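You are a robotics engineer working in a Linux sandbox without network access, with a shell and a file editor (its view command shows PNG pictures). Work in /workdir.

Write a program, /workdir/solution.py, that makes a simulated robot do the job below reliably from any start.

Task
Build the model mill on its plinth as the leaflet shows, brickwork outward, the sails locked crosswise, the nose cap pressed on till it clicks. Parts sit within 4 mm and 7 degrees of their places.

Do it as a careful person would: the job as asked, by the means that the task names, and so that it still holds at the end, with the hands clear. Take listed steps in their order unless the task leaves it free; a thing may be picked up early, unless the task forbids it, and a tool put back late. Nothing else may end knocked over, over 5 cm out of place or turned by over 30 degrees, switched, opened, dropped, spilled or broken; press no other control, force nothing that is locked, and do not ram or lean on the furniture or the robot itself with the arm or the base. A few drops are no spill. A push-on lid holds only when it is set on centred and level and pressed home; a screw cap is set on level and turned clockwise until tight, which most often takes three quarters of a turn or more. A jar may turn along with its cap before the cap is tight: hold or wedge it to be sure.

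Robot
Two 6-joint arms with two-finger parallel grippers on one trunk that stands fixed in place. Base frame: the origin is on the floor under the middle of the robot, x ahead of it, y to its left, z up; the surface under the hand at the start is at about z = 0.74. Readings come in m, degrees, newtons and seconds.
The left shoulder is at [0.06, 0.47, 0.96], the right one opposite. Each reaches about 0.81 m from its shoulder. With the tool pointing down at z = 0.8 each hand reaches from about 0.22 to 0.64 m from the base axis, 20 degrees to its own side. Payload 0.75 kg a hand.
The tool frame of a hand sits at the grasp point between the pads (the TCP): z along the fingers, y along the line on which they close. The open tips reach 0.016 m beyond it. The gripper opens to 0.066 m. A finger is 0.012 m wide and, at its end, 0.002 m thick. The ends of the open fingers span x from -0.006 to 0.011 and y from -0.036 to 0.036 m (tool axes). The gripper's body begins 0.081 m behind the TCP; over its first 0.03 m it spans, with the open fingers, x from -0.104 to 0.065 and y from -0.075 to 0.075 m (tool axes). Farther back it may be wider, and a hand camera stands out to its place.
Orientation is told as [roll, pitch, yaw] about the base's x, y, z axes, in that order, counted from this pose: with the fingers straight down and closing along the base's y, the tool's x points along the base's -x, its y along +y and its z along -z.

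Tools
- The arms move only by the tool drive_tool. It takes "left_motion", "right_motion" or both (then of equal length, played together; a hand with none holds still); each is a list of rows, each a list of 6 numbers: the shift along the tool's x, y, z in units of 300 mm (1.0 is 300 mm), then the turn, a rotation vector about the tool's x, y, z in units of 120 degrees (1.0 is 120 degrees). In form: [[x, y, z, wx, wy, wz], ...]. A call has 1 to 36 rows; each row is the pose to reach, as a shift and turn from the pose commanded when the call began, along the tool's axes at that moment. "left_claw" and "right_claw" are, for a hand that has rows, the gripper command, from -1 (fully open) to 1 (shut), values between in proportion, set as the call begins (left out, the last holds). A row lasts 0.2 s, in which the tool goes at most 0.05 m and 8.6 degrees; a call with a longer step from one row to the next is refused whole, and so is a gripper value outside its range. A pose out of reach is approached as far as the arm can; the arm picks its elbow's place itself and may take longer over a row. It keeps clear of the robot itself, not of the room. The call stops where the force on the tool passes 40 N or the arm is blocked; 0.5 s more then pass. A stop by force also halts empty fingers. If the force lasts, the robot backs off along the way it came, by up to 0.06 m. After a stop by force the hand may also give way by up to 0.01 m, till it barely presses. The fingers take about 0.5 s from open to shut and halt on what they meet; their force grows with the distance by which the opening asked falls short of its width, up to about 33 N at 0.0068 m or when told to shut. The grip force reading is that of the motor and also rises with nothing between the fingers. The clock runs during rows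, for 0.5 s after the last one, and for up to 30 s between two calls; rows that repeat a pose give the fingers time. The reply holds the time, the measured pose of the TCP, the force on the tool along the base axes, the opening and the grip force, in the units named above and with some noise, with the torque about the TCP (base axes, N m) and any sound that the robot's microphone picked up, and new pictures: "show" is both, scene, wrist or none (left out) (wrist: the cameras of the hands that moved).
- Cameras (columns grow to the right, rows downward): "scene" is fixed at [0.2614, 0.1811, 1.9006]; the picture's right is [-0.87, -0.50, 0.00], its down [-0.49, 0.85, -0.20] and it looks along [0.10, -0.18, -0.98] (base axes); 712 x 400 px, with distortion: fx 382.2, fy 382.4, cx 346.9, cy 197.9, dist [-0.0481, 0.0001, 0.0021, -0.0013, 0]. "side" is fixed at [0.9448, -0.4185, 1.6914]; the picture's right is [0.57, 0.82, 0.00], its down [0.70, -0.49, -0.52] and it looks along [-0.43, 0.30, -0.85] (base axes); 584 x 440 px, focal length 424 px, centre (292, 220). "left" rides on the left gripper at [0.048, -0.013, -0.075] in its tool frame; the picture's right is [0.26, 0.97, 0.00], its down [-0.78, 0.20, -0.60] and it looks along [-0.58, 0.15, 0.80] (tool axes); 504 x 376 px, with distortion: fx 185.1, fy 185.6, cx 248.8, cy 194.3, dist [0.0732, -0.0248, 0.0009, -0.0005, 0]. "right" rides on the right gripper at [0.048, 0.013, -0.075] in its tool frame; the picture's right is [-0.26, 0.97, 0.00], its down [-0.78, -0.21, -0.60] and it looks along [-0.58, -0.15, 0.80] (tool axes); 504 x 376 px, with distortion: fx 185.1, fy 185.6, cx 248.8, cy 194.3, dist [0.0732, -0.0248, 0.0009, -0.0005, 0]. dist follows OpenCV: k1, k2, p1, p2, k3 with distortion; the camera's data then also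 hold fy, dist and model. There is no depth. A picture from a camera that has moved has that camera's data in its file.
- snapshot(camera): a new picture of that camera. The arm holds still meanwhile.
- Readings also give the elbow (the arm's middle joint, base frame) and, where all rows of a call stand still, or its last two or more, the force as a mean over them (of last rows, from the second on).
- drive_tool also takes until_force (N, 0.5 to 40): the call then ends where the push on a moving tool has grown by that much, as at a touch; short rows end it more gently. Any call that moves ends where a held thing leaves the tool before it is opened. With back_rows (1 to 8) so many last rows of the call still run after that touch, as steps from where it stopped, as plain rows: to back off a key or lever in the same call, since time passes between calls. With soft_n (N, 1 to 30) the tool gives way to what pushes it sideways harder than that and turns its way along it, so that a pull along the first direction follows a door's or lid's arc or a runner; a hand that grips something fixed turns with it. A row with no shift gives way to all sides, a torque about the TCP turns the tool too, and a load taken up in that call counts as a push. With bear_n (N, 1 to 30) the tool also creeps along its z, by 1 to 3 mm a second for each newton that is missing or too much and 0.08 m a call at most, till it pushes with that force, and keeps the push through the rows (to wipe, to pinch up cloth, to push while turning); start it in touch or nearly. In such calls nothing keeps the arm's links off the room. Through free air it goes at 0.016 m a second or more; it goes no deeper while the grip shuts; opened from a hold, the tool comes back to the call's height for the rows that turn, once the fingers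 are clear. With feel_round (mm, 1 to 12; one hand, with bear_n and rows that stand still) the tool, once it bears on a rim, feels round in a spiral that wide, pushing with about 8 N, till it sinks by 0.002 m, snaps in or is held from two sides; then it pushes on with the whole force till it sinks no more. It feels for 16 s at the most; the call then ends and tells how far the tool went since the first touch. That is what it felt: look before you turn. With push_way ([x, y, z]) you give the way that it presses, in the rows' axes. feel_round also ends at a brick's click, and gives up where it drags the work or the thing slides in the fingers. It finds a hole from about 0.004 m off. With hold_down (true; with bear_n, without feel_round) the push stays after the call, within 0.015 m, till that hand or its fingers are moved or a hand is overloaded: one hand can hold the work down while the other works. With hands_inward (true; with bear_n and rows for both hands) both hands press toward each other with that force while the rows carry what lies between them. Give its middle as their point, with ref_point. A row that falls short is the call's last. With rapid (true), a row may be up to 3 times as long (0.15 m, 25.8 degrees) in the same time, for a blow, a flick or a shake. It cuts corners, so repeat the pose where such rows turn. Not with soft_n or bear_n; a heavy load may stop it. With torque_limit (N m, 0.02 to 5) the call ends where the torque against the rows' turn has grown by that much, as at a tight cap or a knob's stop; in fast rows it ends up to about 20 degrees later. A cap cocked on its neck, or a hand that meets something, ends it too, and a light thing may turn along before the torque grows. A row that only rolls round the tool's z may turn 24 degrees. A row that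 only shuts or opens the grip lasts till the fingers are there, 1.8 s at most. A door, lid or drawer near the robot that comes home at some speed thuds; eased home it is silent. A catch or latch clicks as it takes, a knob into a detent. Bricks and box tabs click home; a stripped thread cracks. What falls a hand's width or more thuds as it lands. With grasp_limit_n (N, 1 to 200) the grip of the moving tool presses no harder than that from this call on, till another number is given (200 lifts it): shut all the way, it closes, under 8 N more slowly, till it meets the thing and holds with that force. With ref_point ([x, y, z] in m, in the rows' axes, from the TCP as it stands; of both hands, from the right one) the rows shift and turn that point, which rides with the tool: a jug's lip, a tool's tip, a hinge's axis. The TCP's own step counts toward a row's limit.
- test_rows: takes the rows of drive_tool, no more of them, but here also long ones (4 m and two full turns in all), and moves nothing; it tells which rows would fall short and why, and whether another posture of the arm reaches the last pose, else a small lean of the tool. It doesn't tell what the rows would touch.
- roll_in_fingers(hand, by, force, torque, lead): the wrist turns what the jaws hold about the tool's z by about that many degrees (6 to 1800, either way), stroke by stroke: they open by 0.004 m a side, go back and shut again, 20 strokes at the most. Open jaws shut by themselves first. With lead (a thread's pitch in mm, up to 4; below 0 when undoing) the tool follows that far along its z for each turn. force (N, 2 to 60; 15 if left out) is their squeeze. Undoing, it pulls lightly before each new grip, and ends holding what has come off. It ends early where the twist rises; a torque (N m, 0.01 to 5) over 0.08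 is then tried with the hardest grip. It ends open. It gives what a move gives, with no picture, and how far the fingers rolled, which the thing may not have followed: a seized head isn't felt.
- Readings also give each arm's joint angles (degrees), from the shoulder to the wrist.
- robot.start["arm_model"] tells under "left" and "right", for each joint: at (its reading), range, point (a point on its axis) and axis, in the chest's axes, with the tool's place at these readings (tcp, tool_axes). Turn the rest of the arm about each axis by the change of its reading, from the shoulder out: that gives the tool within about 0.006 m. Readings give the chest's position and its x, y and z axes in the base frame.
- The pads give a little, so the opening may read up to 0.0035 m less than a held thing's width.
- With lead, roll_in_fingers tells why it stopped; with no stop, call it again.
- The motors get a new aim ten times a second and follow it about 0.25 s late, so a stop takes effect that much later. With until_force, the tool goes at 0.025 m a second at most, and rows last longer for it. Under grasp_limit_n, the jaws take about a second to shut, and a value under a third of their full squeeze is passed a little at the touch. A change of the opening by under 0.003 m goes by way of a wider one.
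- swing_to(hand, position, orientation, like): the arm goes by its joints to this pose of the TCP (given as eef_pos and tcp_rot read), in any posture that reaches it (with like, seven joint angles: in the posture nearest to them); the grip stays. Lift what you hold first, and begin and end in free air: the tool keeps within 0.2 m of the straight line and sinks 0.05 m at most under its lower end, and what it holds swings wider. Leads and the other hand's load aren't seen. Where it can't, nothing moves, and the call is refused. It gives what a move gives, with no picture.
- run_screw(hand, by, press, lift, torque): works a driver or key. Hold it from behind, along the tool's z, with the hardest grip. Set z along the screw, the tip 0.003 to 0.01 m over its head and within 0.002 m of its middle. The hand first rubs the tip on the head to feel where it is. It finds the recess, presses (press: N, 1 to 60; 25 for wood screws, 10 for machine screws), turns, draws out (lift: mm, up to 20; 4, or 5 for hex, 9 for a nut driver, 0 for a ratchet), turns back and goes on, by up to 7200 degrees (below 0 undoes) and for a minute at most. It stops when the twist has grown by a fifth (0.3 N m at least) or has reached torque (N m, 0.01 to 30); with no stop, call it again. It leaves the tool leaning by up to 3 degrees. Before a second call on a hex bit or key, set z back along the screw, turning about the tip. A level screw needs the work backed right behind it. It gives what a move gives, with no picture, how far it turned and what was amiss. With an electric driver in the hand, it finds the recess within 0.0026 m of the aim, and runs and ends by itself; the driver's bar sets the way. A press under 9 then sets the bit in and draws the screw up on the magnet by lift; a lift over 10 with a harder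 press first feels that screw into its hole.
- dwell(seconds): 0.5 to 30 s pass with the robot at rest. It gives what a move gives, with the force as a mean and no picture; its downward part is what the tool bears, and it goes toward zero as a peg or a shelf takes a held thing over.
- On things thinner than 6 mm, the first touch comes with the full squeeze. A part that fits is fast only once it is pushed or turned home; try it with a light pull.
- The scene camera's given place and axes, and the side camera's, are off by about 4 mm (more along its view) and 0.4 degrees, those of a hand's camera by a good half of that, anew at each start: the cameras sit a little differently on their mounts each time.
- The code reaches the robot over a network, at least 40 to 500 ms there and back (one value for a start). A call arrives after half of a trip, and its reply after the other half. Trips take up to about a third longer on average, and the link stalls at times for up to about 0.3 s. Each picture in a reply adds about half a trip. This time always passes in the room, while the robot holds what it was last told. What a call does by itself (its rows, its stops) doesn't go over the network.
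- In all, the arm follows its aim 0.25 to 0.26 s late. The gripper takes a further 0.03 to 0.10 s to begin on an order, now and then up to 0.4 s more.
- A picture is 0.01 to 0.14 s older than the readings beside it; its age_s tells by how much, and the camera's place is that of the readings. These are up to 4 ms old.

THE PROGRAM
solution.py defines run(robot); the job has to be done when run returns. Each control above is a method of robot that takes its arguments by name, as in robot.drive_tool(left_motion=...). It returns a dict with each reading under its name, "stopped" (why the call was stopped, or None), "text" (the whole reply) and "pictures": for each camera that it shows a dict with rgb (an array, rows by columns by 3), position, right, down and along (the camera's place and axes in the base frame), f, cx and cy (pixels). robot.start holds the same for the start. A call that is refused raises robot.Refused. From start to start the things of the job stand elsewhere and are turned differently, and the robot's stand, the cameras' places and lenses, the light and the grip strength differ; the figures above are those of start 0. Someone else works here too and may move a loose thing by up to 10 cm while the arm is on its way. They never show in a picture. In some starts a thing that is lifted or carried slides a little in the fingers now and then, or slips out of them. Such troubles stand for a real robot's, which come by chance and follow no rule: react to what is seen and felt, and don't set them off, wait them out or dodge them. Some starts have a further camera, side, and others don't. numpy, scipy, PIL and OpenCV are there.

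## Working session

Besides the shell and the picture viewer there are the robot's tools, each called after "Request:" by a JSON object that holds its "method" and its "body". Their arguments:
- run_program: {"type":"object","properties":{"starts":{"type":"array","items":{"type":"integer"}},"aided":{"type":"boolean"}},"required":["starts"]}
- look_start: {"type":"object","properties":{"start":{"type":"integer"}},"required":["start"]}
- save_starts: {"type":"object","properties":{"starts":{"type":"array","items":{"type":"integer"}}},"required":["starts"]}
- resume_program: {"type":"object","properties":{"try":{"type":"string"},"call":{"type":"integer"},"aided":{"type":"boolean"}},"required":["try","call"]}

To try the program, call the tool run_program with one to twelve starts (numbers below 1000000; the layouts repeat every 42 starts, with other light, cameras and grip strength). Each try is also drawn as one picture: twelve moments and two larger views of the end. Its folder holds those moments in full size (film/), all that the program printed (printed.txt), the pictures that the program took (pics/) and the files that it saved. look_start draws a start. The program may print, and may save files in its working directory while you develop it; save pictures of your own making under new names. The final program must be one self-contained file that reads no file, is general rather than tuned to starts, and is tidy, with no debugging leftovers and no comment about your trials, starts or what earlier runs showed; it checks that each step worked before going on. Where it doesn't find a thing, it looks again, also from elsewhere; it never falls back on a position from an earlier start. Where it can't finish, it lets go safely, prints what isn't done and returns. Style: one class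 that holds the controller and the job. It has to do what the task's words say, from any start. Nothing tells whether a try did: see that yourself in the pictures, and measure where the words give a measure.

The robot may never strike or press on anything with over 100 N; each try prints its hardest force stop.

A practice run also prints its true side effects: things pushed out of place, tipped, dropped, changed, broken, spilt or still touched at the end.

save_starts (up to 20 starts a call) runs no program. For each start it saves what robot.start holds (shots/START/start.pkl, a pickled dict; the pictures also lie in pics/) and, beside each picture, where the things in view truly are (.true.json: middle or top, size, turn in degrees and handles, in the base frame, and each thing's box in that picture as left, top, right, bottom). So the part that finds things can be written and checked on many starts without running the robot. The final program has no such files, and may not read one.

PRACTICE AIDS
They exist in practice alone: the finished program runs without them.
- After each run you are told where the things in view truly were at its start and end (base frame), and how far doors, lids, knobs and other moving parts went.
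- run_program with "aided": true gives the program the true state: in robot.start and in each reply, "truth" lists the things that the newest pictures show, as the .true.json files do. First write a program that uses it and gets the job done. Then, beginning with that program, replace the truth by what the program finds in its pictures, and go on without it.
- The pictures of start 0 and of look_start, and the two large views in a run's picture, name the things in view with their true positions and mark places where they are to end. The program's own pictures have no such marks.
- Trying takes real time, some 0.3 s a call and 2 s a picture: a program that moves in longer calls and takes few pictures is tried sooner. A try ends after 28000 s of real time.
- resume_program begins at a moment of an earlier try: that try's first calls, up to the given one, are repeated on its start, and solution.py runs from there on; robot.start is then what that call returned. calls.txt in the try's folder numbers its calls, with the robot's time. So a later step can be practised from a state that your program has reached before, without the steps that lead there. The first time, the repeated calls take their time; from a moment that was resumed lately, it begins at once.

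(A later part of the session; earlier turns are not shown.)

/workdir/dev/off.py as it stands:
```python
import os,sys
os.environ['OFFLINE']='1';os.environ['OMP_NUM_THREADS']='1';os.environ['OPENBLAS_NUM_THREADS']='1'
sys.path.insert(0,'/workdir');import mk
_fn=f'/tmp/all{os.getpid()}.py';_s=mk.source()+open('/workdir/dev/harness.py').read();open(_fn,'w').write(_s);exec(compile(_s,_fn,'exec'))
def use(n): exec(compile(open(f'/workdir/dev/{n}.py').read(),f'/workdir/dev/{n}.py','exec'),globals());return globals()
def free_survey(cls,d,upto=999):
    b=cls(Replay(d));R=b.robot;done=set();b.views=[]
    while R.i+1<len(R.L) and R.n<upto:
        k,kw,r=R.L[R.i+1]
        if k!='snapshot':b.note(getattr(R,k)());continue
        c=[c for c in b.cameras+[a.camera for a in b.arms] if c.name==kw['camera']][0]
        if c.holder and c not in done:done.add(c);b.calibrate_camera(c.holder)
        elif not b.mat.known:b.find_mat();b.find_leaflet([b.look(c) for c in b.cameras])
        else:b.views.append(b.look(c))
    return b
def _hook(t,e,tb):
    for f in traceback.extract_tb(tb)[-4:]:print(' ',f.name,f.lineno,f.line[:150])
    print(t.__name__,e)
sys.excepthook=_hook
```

```bash
cd /workdir; cat tmp/ro2.py | head -50; cat dev/rubsim.py | head -70; cat dev/lg.sh; bash dev/lg.sh 020_5 0 9999 'look' | tail -75
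```

```text
import sys;sys.path.insert(0,'/workdir/dev')
from rubsim import *
import warnings;warnings.simplefilter('ignore')
names='s0 s1 ar0 ar1 wr fr at0 at1 wt ft0 ft1 d0 d1 N0 N1 sh el end'.split()
m0=np.array([-.5,-.5,.8,2,1,.5,.8,2,1.3,.2,.8,2.5,3,.3,.3,1,1,1.]);sd0=np.array([.7,.7,.5,.7,.4,.5,.7,.8,.4,.3,.3,1,1,.5,.5,.12,.15,1])
def G(p,n=34):
    s0,s1,ar0,ar1,wr,fr,at0,at1,wt,ft0,ft1,d0,d1,N0,N1,sh,el,end=p
    u=np.linspace(0,1,n)[:,None];k=np.arange(n)[:,None];L=lambda a,b:a+(b-a)*u
    def go(s,r):
        t=np.cross(Z,s.out)*np.sin(k*wt+r.uniform(0,6));o=s.out*np.sin(k*wr+r.uniform(0,6));t[-1]=o[-1]=0
        x=s.out*L(s0,s1)+o*L(ar0,ar1)+t*L(at0,at1)-Z*L(d0,d1);x[-1,2]-=end
        return rows_of(s,x,o*fr+t*L(ft0,ft1)-Z*L(N0,N1),start(r),np.array([1,sh,el,1,1,1]))
    return go
def val(p,seed,n=20):
    v=0
    for k in (dict(),dict(mis=.22,err=.9)):
        simulate(G(p),n=n,win=(.45,.4),seed=seed,**k);ok,lat,dent=simulate.last;v+=ok-.06*max(lat-2,0)-.15*max(dent-.8,0)
    return v/2
if __name__=='__main__':
    r=np.random.default_rng(int(sys.argv[1]));m,sd=m0,sd0
    for it in range(12):
        P=m+sd*r.normal(size=(30,len(m)));P[0]=m;V=np.array([val(p,it) for p in P]);o=np.argsort(-V)[:8];w=np.log(8.5/np.arange(1,9));w/=w.sum()
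        sd=.8*sd+.2*np.sqrt(w@(P[o]-m)**2);m=w@P[o];print(it,round(V[0],2),round(V.max(),2),end='; ')
    print();print(*[f'{a}={b:.2f}' for a,b in zip(names,m)])
    for k in (dict(),dict(mis=.25,err=1.)):print('   ',simulate(G(m),win=(.45,.4),**k))
from off import *
KP=np.array([46,290,250,82,42,12.]);B=np.array([5.76,20,18.5,6.8,6.3,1.2]);ARM=np.array([.02,.395,.383,.01,.01,.005])
POST=np.array([[35.5,62.5,38.3,41.2,57,111],[-50,36.3,82.3,34.2,46.8,111.7],[55.5,48.8,58.6,-29.8,57.7,-109.4],[65.8,58.9,45.5,-48.9,61.2,-96.3],[47.1,50.5,49.1,-1.2,82.8,44.2],[39.2,51.9,52.6,26,59.5,115.2],[55,30,85,0,65,0]])*DEG
MASS=((1,.79,(.01,0,.2)),(2,.32,(0,0,.1)),(3,.41,(0,0,-.05)),(4,.12,(0,0,.047)),(5,.6,(-.015,0,-.085)))
def jac(F,p,n=6):
    J=np.zeros((6,6))
    for j in range(n):a=F[j][:3,JOINT_AXES[j]];J[:3,j]=np.cross(a,p-F[j][:3,3]);J[3:,j]=a
    return J
def setup(q,below=.028):
    F=joint_frames(0,q);M=np.diag(ARM)
    for l,m,c in MASS:J=jac(F,carry(F[l],np.array(c)),l+1)[:3];M=M+m*J.T@J
    p=carry(F[-1],PINCH)-Z*below;t=weight_torques(F)
    return Record(q=q,M=M,J=jac(F,p),Jt=jac(F,F[-1][:3,3]),band=np.array([.25,.22+.077*abs(t[1]),.48,.15,.15,.3])*DEG,out=unit(p*[1,1,0]))
S=[setup(q) for q in POST]
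def rows_of(s,shifts,forces,x0,free=np.ones(6),relax=True):
    """as follow(): joint aims relative to the nominal posture; shifts in mm from the slot's mouth"""
    P=np.linalg.solve(s.J,np.c_[shifts*MM,0*shifts].T).T
    q0=np.linalg.solve(s.J,np.r_[x0*MM,0,0,0])
    W=np.clip(np.diff(P,axis=0,prepend=[q0])/(.04*DEG),-1,1)
    A=P+W*s.band*free+GIVE*(forces@s.Jt[:3])
    return np.vstack([q0,A,A[-1],P[-1],P[-1],P[-1]])
def simulate(strategy,n=60,nmax=2.7,win=(.4,.25),err=.6,mis=.12,noise=1.,seed=0,mu=(.3,.9),trace=False,S=S):
    r=np.random.default_rng(seed);C=[];idx=np.repeat(np.arange(len(S)),n);N=len(idx)
    for i in idx:C.append(strategy(S[i],r))
    C=np.array(C);J=np.array([S[i].J[:3] for i in idx]);dt=.004
    Jti=np.linalg.inv(np.array([S[i].Jt for i in idx]))
    nz=r.normal(size=C.shape)*spread(.5,.2)*noise;nz[:,0]=0;nz[:,-2:]=nz[:,-3:-2]
    q=C[:,0].copy();C=C+np.einsum('nij,ntj->nti',Jti,nz)+r.normal(0,.05*DEG,(N,1,6))
    fr=np.array([S[i].band for i in idx])*KP*np.exp(r.normal(0,mis,(N,6)))*dt
    M=np.array([S[i].M for i in idx]);Ai=np.linalg.inv(M+dt*np.diag(B));hole=r.normal(0,err*MM,(N,2));mu=r.uniform(*mu,N)
    w=np.where(r.random((N,1))<.5,win,win[::-1])*MM
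    v=0*q;lam=0*q;ft=np.zeros((N,3));caught=np.zeros(N,bool);dwell=np.zeros(N);ever=caught.copy();lat=np.zeros(N);T=[];touch=0
    AJ=Ai@np.swapaxes(J,1,2);D=np.einsum('nij,nji->ni',J,AJ).max(1)
    for k in range(int((C.shape[1]-1)*.2/dt)):
        u=(int(k*dt/.1)+1)/2;i=min(int(u),C.shape[1]-2);aim=C[:,i]+(u-i)*(C[:,i+1]-C[:,i])
        x=np.einsum('nij,nj->ni',J,q);d=x[:,:2]-hole;pen=-x[:,2]
        inside=(np.abs(d)<w).all(1)&(pen>0);dwell=(dwell+dt)*inside;caught=(caught|(dwell>.014))&(pen>0);ever|=caught
        F=np.zeros((N,3));F[:,2]=np.clip(3000*pen,0,nmax+100*np.maximum(pen,0))*~caught
        F[:,:2]=-3000*(d-np.clip(d,-w,w))*caught[:,None];cap=mu*np.linalg.norm(F,axis=1)*dt;mask=np.where(caught[:,None],Z,1-Z)
        ft*=mask
        v=np.einsum('nij,nj->ni',Ai,np.einsum('nij,nj->ni',M,v)+dt*KP*(aim-q)+lam)+np.einsum('nij,nj->ni',AJ,F*dt+ft)
        for _ in range(2):
            new=(ft-np.einsum('nij,nj->ni',J,v)/D[:,None])*mask;new*=np.minimum(1,cap/(np.linalg.norm(new,axis=1)+1e-12))[:,None];v+=np.einsum('nij,nj->ni',AJ,new-ft);ft=new
            for j in range(6):
                new=np.clip(lam[:,j]-v[:,j]/Ai[:,j,j],-fr[:,j],fr[:,j]);v+=Ai[:,:,j]*(new-lam[:,j])[:,None];lam[:,j]=new
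        q=q+v*dt;lat=np.maximum(lat,np.linalg.norm(F[:,:2]+ft[:,:2]/dt,axis=1));touch+=(pen>0)
        if trace:T.append(np.c_[d,x[:,2]]/MM)
    ok=caught&(pen>1.2*MM)
    s=f'ok {ok.mean():.2f} caught {caught.mean():.2f} ever {ever.mean():.2f} by post {ok.reshape(len(S),-1).mean(1)} touch {np.mean(touch)/k:.2f} lat {np.median(lat):.1f} miss {np.median(np.linalg.norm(d[~caught],axis=1))/MM:.1f} depth {np.median(pen[caught])/MM:.1f} dent {np.percentile(pen[~caught],80)/MM:.1f} rows {C.shape[1]-3}'
    simulate.last=ok.mean(),np.mean(lat),np.mean(np.maximum(pen[~caught],0))*1e3
    return (s,np.array(T)) if trace else s
def start(r,at=np.zeros(3)): return at+Z*2.8+r.normal(0,[.45,.45,.7])
def A(n=24,rate=1,r0=.8,r1=2.2,f=.8,d=3.5):
    def go(s,r):
        u=np.linspace(0,1,n)[:,None];c=rotation(np.outer(np.arange(n)*rate+r.uniform(0,6),Z))[:,:,0];sh=c*(r0+(r1-r0)*u)-Z*d;sh[0,2]+=2.5
        return rows_of(s,sh,c*f*u,start(r))
    return go
if __name__=='__main__':
    t=time.time()
    print(simulate(A()),time.time()-t);print(simulate(A(),nmax=30));print(simulate(A(),noise=0));print(simulate(A(),mis=.25))
# lg.sh run from to [regex-to-drop]
d=/workdir/runs/${1/_/_start}; awk -v a=${2:-0} -v b=${3:-99999} '{if(match($0,/^\[[0-9]+/))n=substr($0,2,RLENGTH-1)+0; if(n>=a&&n<=b)print}' $d/log.txt | grep -Ev "${4:-NOTHING}" | sed -E 's/^\[([0-9]+) t[0-9]+ c[0-9]+\] +/\1 /; s/ mat:\.[5-9][0-9]//; s/-0\.0/0/g; s/\.0\b//g; s/([ [-])0\./\1./g' | cut -c1-170
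434 lined [-.2 -.3 29.5 0 -.1 .2]
437 saw [1.8 4.7 27.6 -2 -1.2 .8] read [1.9 2.7 26.4] base [2.1 -.3 .4 0 1.1 -.8]
444 lined [-.2 0 30.7 .2 0 .1]
447 saw [.7 4.7 27.4 0 -2 .1] read [2 2.1 26.1] base [2.8 -.4 .6 -.4 1.6 -1.2]
452 lined [-.4 .6 29.7 0 0 0]
455 saw [.9 4.1 27.4 -.6 -2.3 0] read [3 .6 25.3] base [3.2 -.6 .8 -.4 2.1 -1]
462 lined [1.2 .8 29.6 .1 -.1 0]
465 saw [1.3 4.4 27.4 -.6 -1.9 -.2] read [2.1 1 25.2] base [3.3 -.6 .6 -.3 1.8 -1]
471 lined [-.2 0 30 .2 -.1 0]
474 saw [.8 3.9 27.5 -.6 -2.1 -.1] read [2 .7 25.7] base [3.1 -.6 .6 -.3 1.9 -1]
481 lined [.9 -.6 30.2 0 0 0]
484 saw [1.3 4.7 27.6 -1.2 -.8 .6] read [1.1 1.1 26.3] base [2.9 -.9 .5 -.1 1.5 -.8]
491 lined [-1.4 2 29.9 0 -.1 .2]
494 saw [.2 5.1 27.4 -.4 -2.4 -.1] read [1.5 1.6 25.5] base [3.5 -.6 .6 -.3 2 -1.3]
501 lined [-1.5 -.2 29.4 -.1 0 .1]
504 saw [-.3 .7 20.4 .9 -.9 .3] read [-1.4 .1 22.6] base [-.3 -.7 -.1 -.4 -.1 -1.6]
508 lined [-2.2 .4 15.2 0 -1.6 0]
511 saw [.2 .7 7.2 3.1 -2.6 .7] read [1.4 .6 8.7] base [.4 -.3 0 -.4 .4 -2.7]
513 home [-1.5 -1 7.4 -.2 -3.2 4.3] base [5.2 1.5 .9 -1.1 2.3 -2.5]
519 home [-2.7 -1.5 2.2 1.5 -1.8 2.5] base [.9 .8 -.1 -.6 .2 -2.7]
521 home [-1.8 -.8 2.2 1.1 -2.2 .9] base [2 1 .1 -.6 .7 -2.8]
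527 home [-2.2 -2.4 2.7 1 -2.6 .3] base [1.8 1.1 .2 -.2 1.1 -2.8]
533 home [-2.1 -1.3 2.6 2 -2.7 -1.3] base [1 1.2 0 -.4 .6 -3.6]
540 left [-1.7 -.6 4.6 2 3 .1] base [.3 .5 -.2 0 -.3 -2.5]
540 TROUBLE the light sail does not sit in its place add/fit/fit
540 STEP light sail
544 inspect light sail .81 [.6 .2 .3 1.8 -.1 -.2] at [-56.3 2.2 203.7] up [.7 -.7 .1]
544 take right light sail cost 3.7 w 16 slant 0 at [16 0 0] dir [-.5 0 -.9]
558 took gap 14.9 14.9 [2.5 -.4 -.9 .3 0 0]
558 fit light sail right [76.5 54.7 44.7 -71 95.1 -122.9]
569 lined [.2 .5 29 .1 .1 -.1]
572 saw [-1.4 5.6 26.9 -2.4 -4 -2.2] read [2.3 1.6 26.1] base [-17.4 -1.8 0 .4 .6 2.7]
580 lined [0 .6 30.3 .2 -.1 0]
583 saw [.2 4.3 27.5 1.1 -2.1 -.5] read [1.3 2.7 27.5] base [-16.5 -2.4 .3 .3 1.3 1.9]
592 lined [-.2 .7 30.3 .2 0 -.1]
595 saw [2.2 4.5 27.6 .5 -1.9 -.9] read [2.9 2.1 26.4] base [-15.5 -2.4 .7 .3 1.7 1.5]
602 lined [.3 .8 29.6 .1 -.1 .2]
605 saw [1.5 .4 20.7 .9 -.6 .3] read [1.1 -.4 22.6] base [-18 -2.2 .1 .5 .3 1.4]
612 lined [-3.7 -1.3 15.1 .5 -1.7 19.8]
615 saw [-1.2 .5 11.6 2.4 -2.4 31.6] read [2.5 1.1 10.4] base [-15 -.6 1.4 -.2 1.2 -.5]
619 lined [-1.2 -2.6 14 1.4 -1.3 32.5]
622 saw [-1.3 .5 11.6 3.8 -2 34.8] read [3.4 2.8 9.8] base [-14.1 -.2 2.1 -.4 .4 -1.4]
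627 lined [-1.8 -3.1 14.5 2.3 -1.1 35.7]
630 saw [-.8 .6 11.5 .9 -2.5 36.5] read [2.4 .9 10.4] base [-15.1 -1.1 1.3 -.3 1.4 -.5]
636 lined [-1.3 -3.3 14.8 1.2 -.9 37]
639 saw [-.9 .3 11.6 2.9 -2 37.7] read [2.3 .6 10.1] base [-14.9 -1.1 1.5 -.5 1.1 -.6]
645 lined [-.6 -2.1 14.1 1.3 -.8 38.6]
648 saw [-1.1 .1 11.6 3.3 -2.1 41] read [2.6 1.4 10.2] base [-14.7 -.9 1.8 -.4 .8 -.9]
652 lined [-.3 -3.4 14.5 1.5 -.9 40.9]
655 saw [-1 .1 11.4 2.4 -2.2 42.2] read [2.4 .2 9.9] base [-14.9 -1 1.5 -.5 1.4 -.3]
660 lined [-.9 -2 15.3 .8 -.5 39.6]
663 saw [-1.2 .2 11.3 2.9 -1.7 39.4] read [1.7 .6 10.1] base [-14.6 -1.1 1.8 -.4 .7 -.4]
668 lined [-.8 -3.2 13.8 1.4 -.8 39.9]
671 saw [-1 .2 11.3 2.9 -1.9 41.1] read [1.9 .9 10.5] base [-15.2 -1.1 1.4 -.2 .9 -.4]
671 TROUBLE the light sail does not go in add/fit/fit/pass_gate
672 STEP light sail
672 fit light sail right [76.1 34.7 74.6 -66.4 73 -80.5]
683 lined [-.6 .1 30.6 .1 0 .2]
686 saw [-1.1 3.9 26.9 -.1 -1.4 0] read [.8 1.2 25.6] base [-.8 .1 -.4 .6 .7 -3.6]
692 lined [.3 -.4 30.3 .1 -.1 .2]
695 saw [.6 4.3 27 .6 -1.3 -.2] read [1.7 2.8 26.3] base [-.3 .3 -.5 .5 .6 -3.1]
701 lined [-.4 .3 30.4 .2 -.1 .2]
704 saw [-.8 4.6 26.8 1.2 -1.4 -.7] read [.3 3.6 26.8] base [-.7 .1 -.6 .5 .6 -2.9]
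711 lined [.6 1.3 29.7 .1 .1 -.3]
714 saw [.4 4.6 26.9 .2 -1.5 -.2] read [1.3 1.8 25.8] base [.1 -.6 -.5 .5 .7 -1.3]
720 lined [1 -.6 30.2 .2 0 .3]
723 saw [1.1 4.6 27 1.2 -1.7 -.3] read [2.7 3.2 25.8] base [.1 -.6 -.3 .4 .8 -1.1]
728 lined [.4 -.3 30.1 -.1 -.2 0]
731 saw [-.5 3.7 26.9 .8 -1.5 -1.7] read [.5 1.6 26.4] base [-.2 -1 -.5 .5 .6 -.7]
737 lined [.9 -.3 30 .1 -.1 -.1]
740 saw [.3 3.3 27.1 1 -1.6 .1] read [1.8 2 25.9] base [.2 -1.4 -.4 .5 .7 -.7]
746 lined [-.1 1.3 29.4 .1 0 .1]
749 saw [-1.1 5.1 26.8 .6 -1.9 -.2] read [.3 2.9 25.5] base [.1 -1.3 -.4 .6 .9 -1]
749 TROUBLE the light sail does not go in add/fit/fit/pass_gate
750 END 9 dark sail 171
```

```bash
cd /workdir; cp -r src tmp/src_ctx7; sed -n 1,135p src/a_geometry.py; grep -h "SOUND" runs/020_start*/log.txt | cut -c1-150 | sed -E 's/SOUND [0-9]+//' | sort | uniq -c; grep -l "" runs/020_start*/calls.txt | head -1
```

```text
"""Builds the model mill with two arms, guided by matching models of the parts to the pictures."""
import contextlib
import itertools

import cv2
import numpy as np
from scipy.spatial import ConvexHull
from scipy.spatial.transform import Rotation

MM = 0.001
DEG = np.pi / 180
X, Y, Z = np.eye(3)


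class Record:
    """A bundle of named values."""

    def __init__(self, **values):
        vars(self).update(values)


# ---------------------------------------------------------------- poses

def rotation(vector):
    return Rotation.from_rotvec(vector).as_matrix()


def pose(at=(0, 0, 0), turn=(0, 0, 0)):
    """A 4 x 4 pose from a position and a rotation vector or matrix."""
    result = np.eye(4)
    result[:3, :3] = turn if np.ndim(turn) == 2 else cv2.Rodrigues(np.array(turn, float))[0]
    result[:3, 3] = at
    return result


def place(x=0, y=0, z=0, yaw=0):
    """A pose from millimetres and degrees."""
    return pose(np.array([x, y, z]) * MM, Z * yaw * DEG)


def inverse(frame):
    return pose(-frame[:3, 3] @ frame[:3, :3], frame[:3, :3].T)


def carry(frame, points):
    return points @ frame[:3, :3].T + frame[:3, 3]


def carry_each(frames, points):
    return points @ np.swapaxes(frames[..., :3, :3], -1, -2) + frames[..., None, :3, 3]


def shifted(frames, by):
    frames = frames.copy()
    frames[..., :3, 3] += by
    return frames


def nudged(frame, twist):
    """The frame after a small shift and turn in its own axes."""
    return frame @ pose(twist[:3], twist[3:])


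def twist_between(start, end):
    step = inverse(start) @ end
    return np.r_[step[:3, 3], Rotation.from_matrix(step[:3, :3]).as_rotvec()]


def apart(first, second):
    """Distance and angle between two poses."""
    twist = twist_between(first, second)
    return np.linalg.norm(twist[:3]), np.linalg.norm(twist[3:])


def adjoint(frame):
    """Maps a twist in the frame's axes to one in its parent's."""
    x, y, z = frame[:3, 3]
    result = np.zeros((6, 6))
    result[:3, :3] = result[3:, 3:] = frame[:3, :3]
    result[:3, 3:] = np.array([[0, -z, y], [z, 0, -x], [-y, x, 0]]) @ frame[:3, :3]
    return result


def unit(vectors):
    return vectors / np.maximum(np.linalg.norm(vectors, axis=-1, keepdims=True), 1e-12)


def turn_onto(start, end):
    """The least rotation that takes one direction onto another."""
    axis = np.cross(start, end)
    if np.linalg.norm(axis) < 1e-9:
        return np.eye(3) if start @ end > 0 else rotation(unit(np.cross(start, [0.001, 1, 0.002])) * np.pi)
    return rotation(unit(axis) * np.arctan2(np.linalg.norm(axis), start @ end))


def frames_of(at, y, z):
    """Poses at the given places with the given z axes, and y axes as near to the given ones as can be."""
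    at, y, z = np.broadcast_arrays(at, y, unit(z))
    x = unit(np.cross(y, z))
    frames = np.zeros(at.shape[:-1] + (4, 4))
    frames[..., :3, :] = np.stack([x, np.cross(z, x), z, at], -1)
    frames[..., 3, 3] = 1
    return frames


def level_grid(xs, ys, pitch):
    x, y = np.meshgrid(*(np.arange(low, high + pitch / 2, pitch) for low, high in (xs, ys)), indexing="ij")
    return np.stack([x, y, 0 * x], -1)


def spread(shift_mm, turn_deg):
    """Standard deviations of a twist; each argument is one number or three."""
    return np.r_[np.ones(3) * shift_mm * MM, np.ones(3) * turn_deg * DEG]


# ---------------------------------------------------------------- shapes (given in millimetres)

SHARP, ROUND, DRAWN = range(3)
SLOPES = level_grid((-1, 1), (-1, 1), 0.25).reshape(-1, 3)


def span(extent):
    return extent if np.ndim(extent) else (-extent / 2, extent / 2)


def box(x, y, z):
    """Corners of a box; each extent is a (low, high) pair or a centred length."""
    return np.array(list(itertools.product(span(x), span(y), span(z))), float)


def prism(outline, axis, extent):
    return np.vstack([np.insert(np.array(outline, float), axis, end, axis=1) for end in span(extent)])


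def circle(across, z, sides=16):
      1     heard: snap
runs/020_start1/calls.txt
```

```bash
cd /workdir; cat > tmp/alltxt.py <<'E'
import sys,glob,re,pickle,collections
C=collections.Counter()
for d in glob.glob(f'/workdir/runs/{sys.argv[1]}_start*'):
    try:f=open(d+'/calls.pkl','rb')
    except Exception:continue
    while True:
        try:k,kw,r=pickle.load(f)
        except Exception:break
        if k=='start':continue
        t=r if isinstance(r,str) else r.get('text','')
        for l in t.split('\n'):
            if re.match(r'(left|right)_|time|chest',l):continue
            C[k+': '+re.sub(r'-?\d+(\.\d+)?','#',l)[:260]]+=1
for l,c in C.most_common(30):print(c,l)
E
python3 tmp/alltxt.py 020
```

```text
2544 snapshot: taken
2179 drive_tool: left joints allow a turn about the tool's z of: [#, #]
2033 drive_tool: right joints allow a turn about the tool's z of: [#, #]
229 drive_tool: stops so far: #, the hardest at # N
1 drive_tool: left hand out of reach, approached as far as the arm can: row # (row #: the arm would meet the robot's body; short by # m and # degrees)
1 drive_tool: stopped in row # (left hand): the force on the tool passed its limit at # N (the readings are from after the stop); the commanded pose is now the measured one
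1 swing_to: stops so far: #, the hardest at # N
1 drive_tool: heard: snap
```

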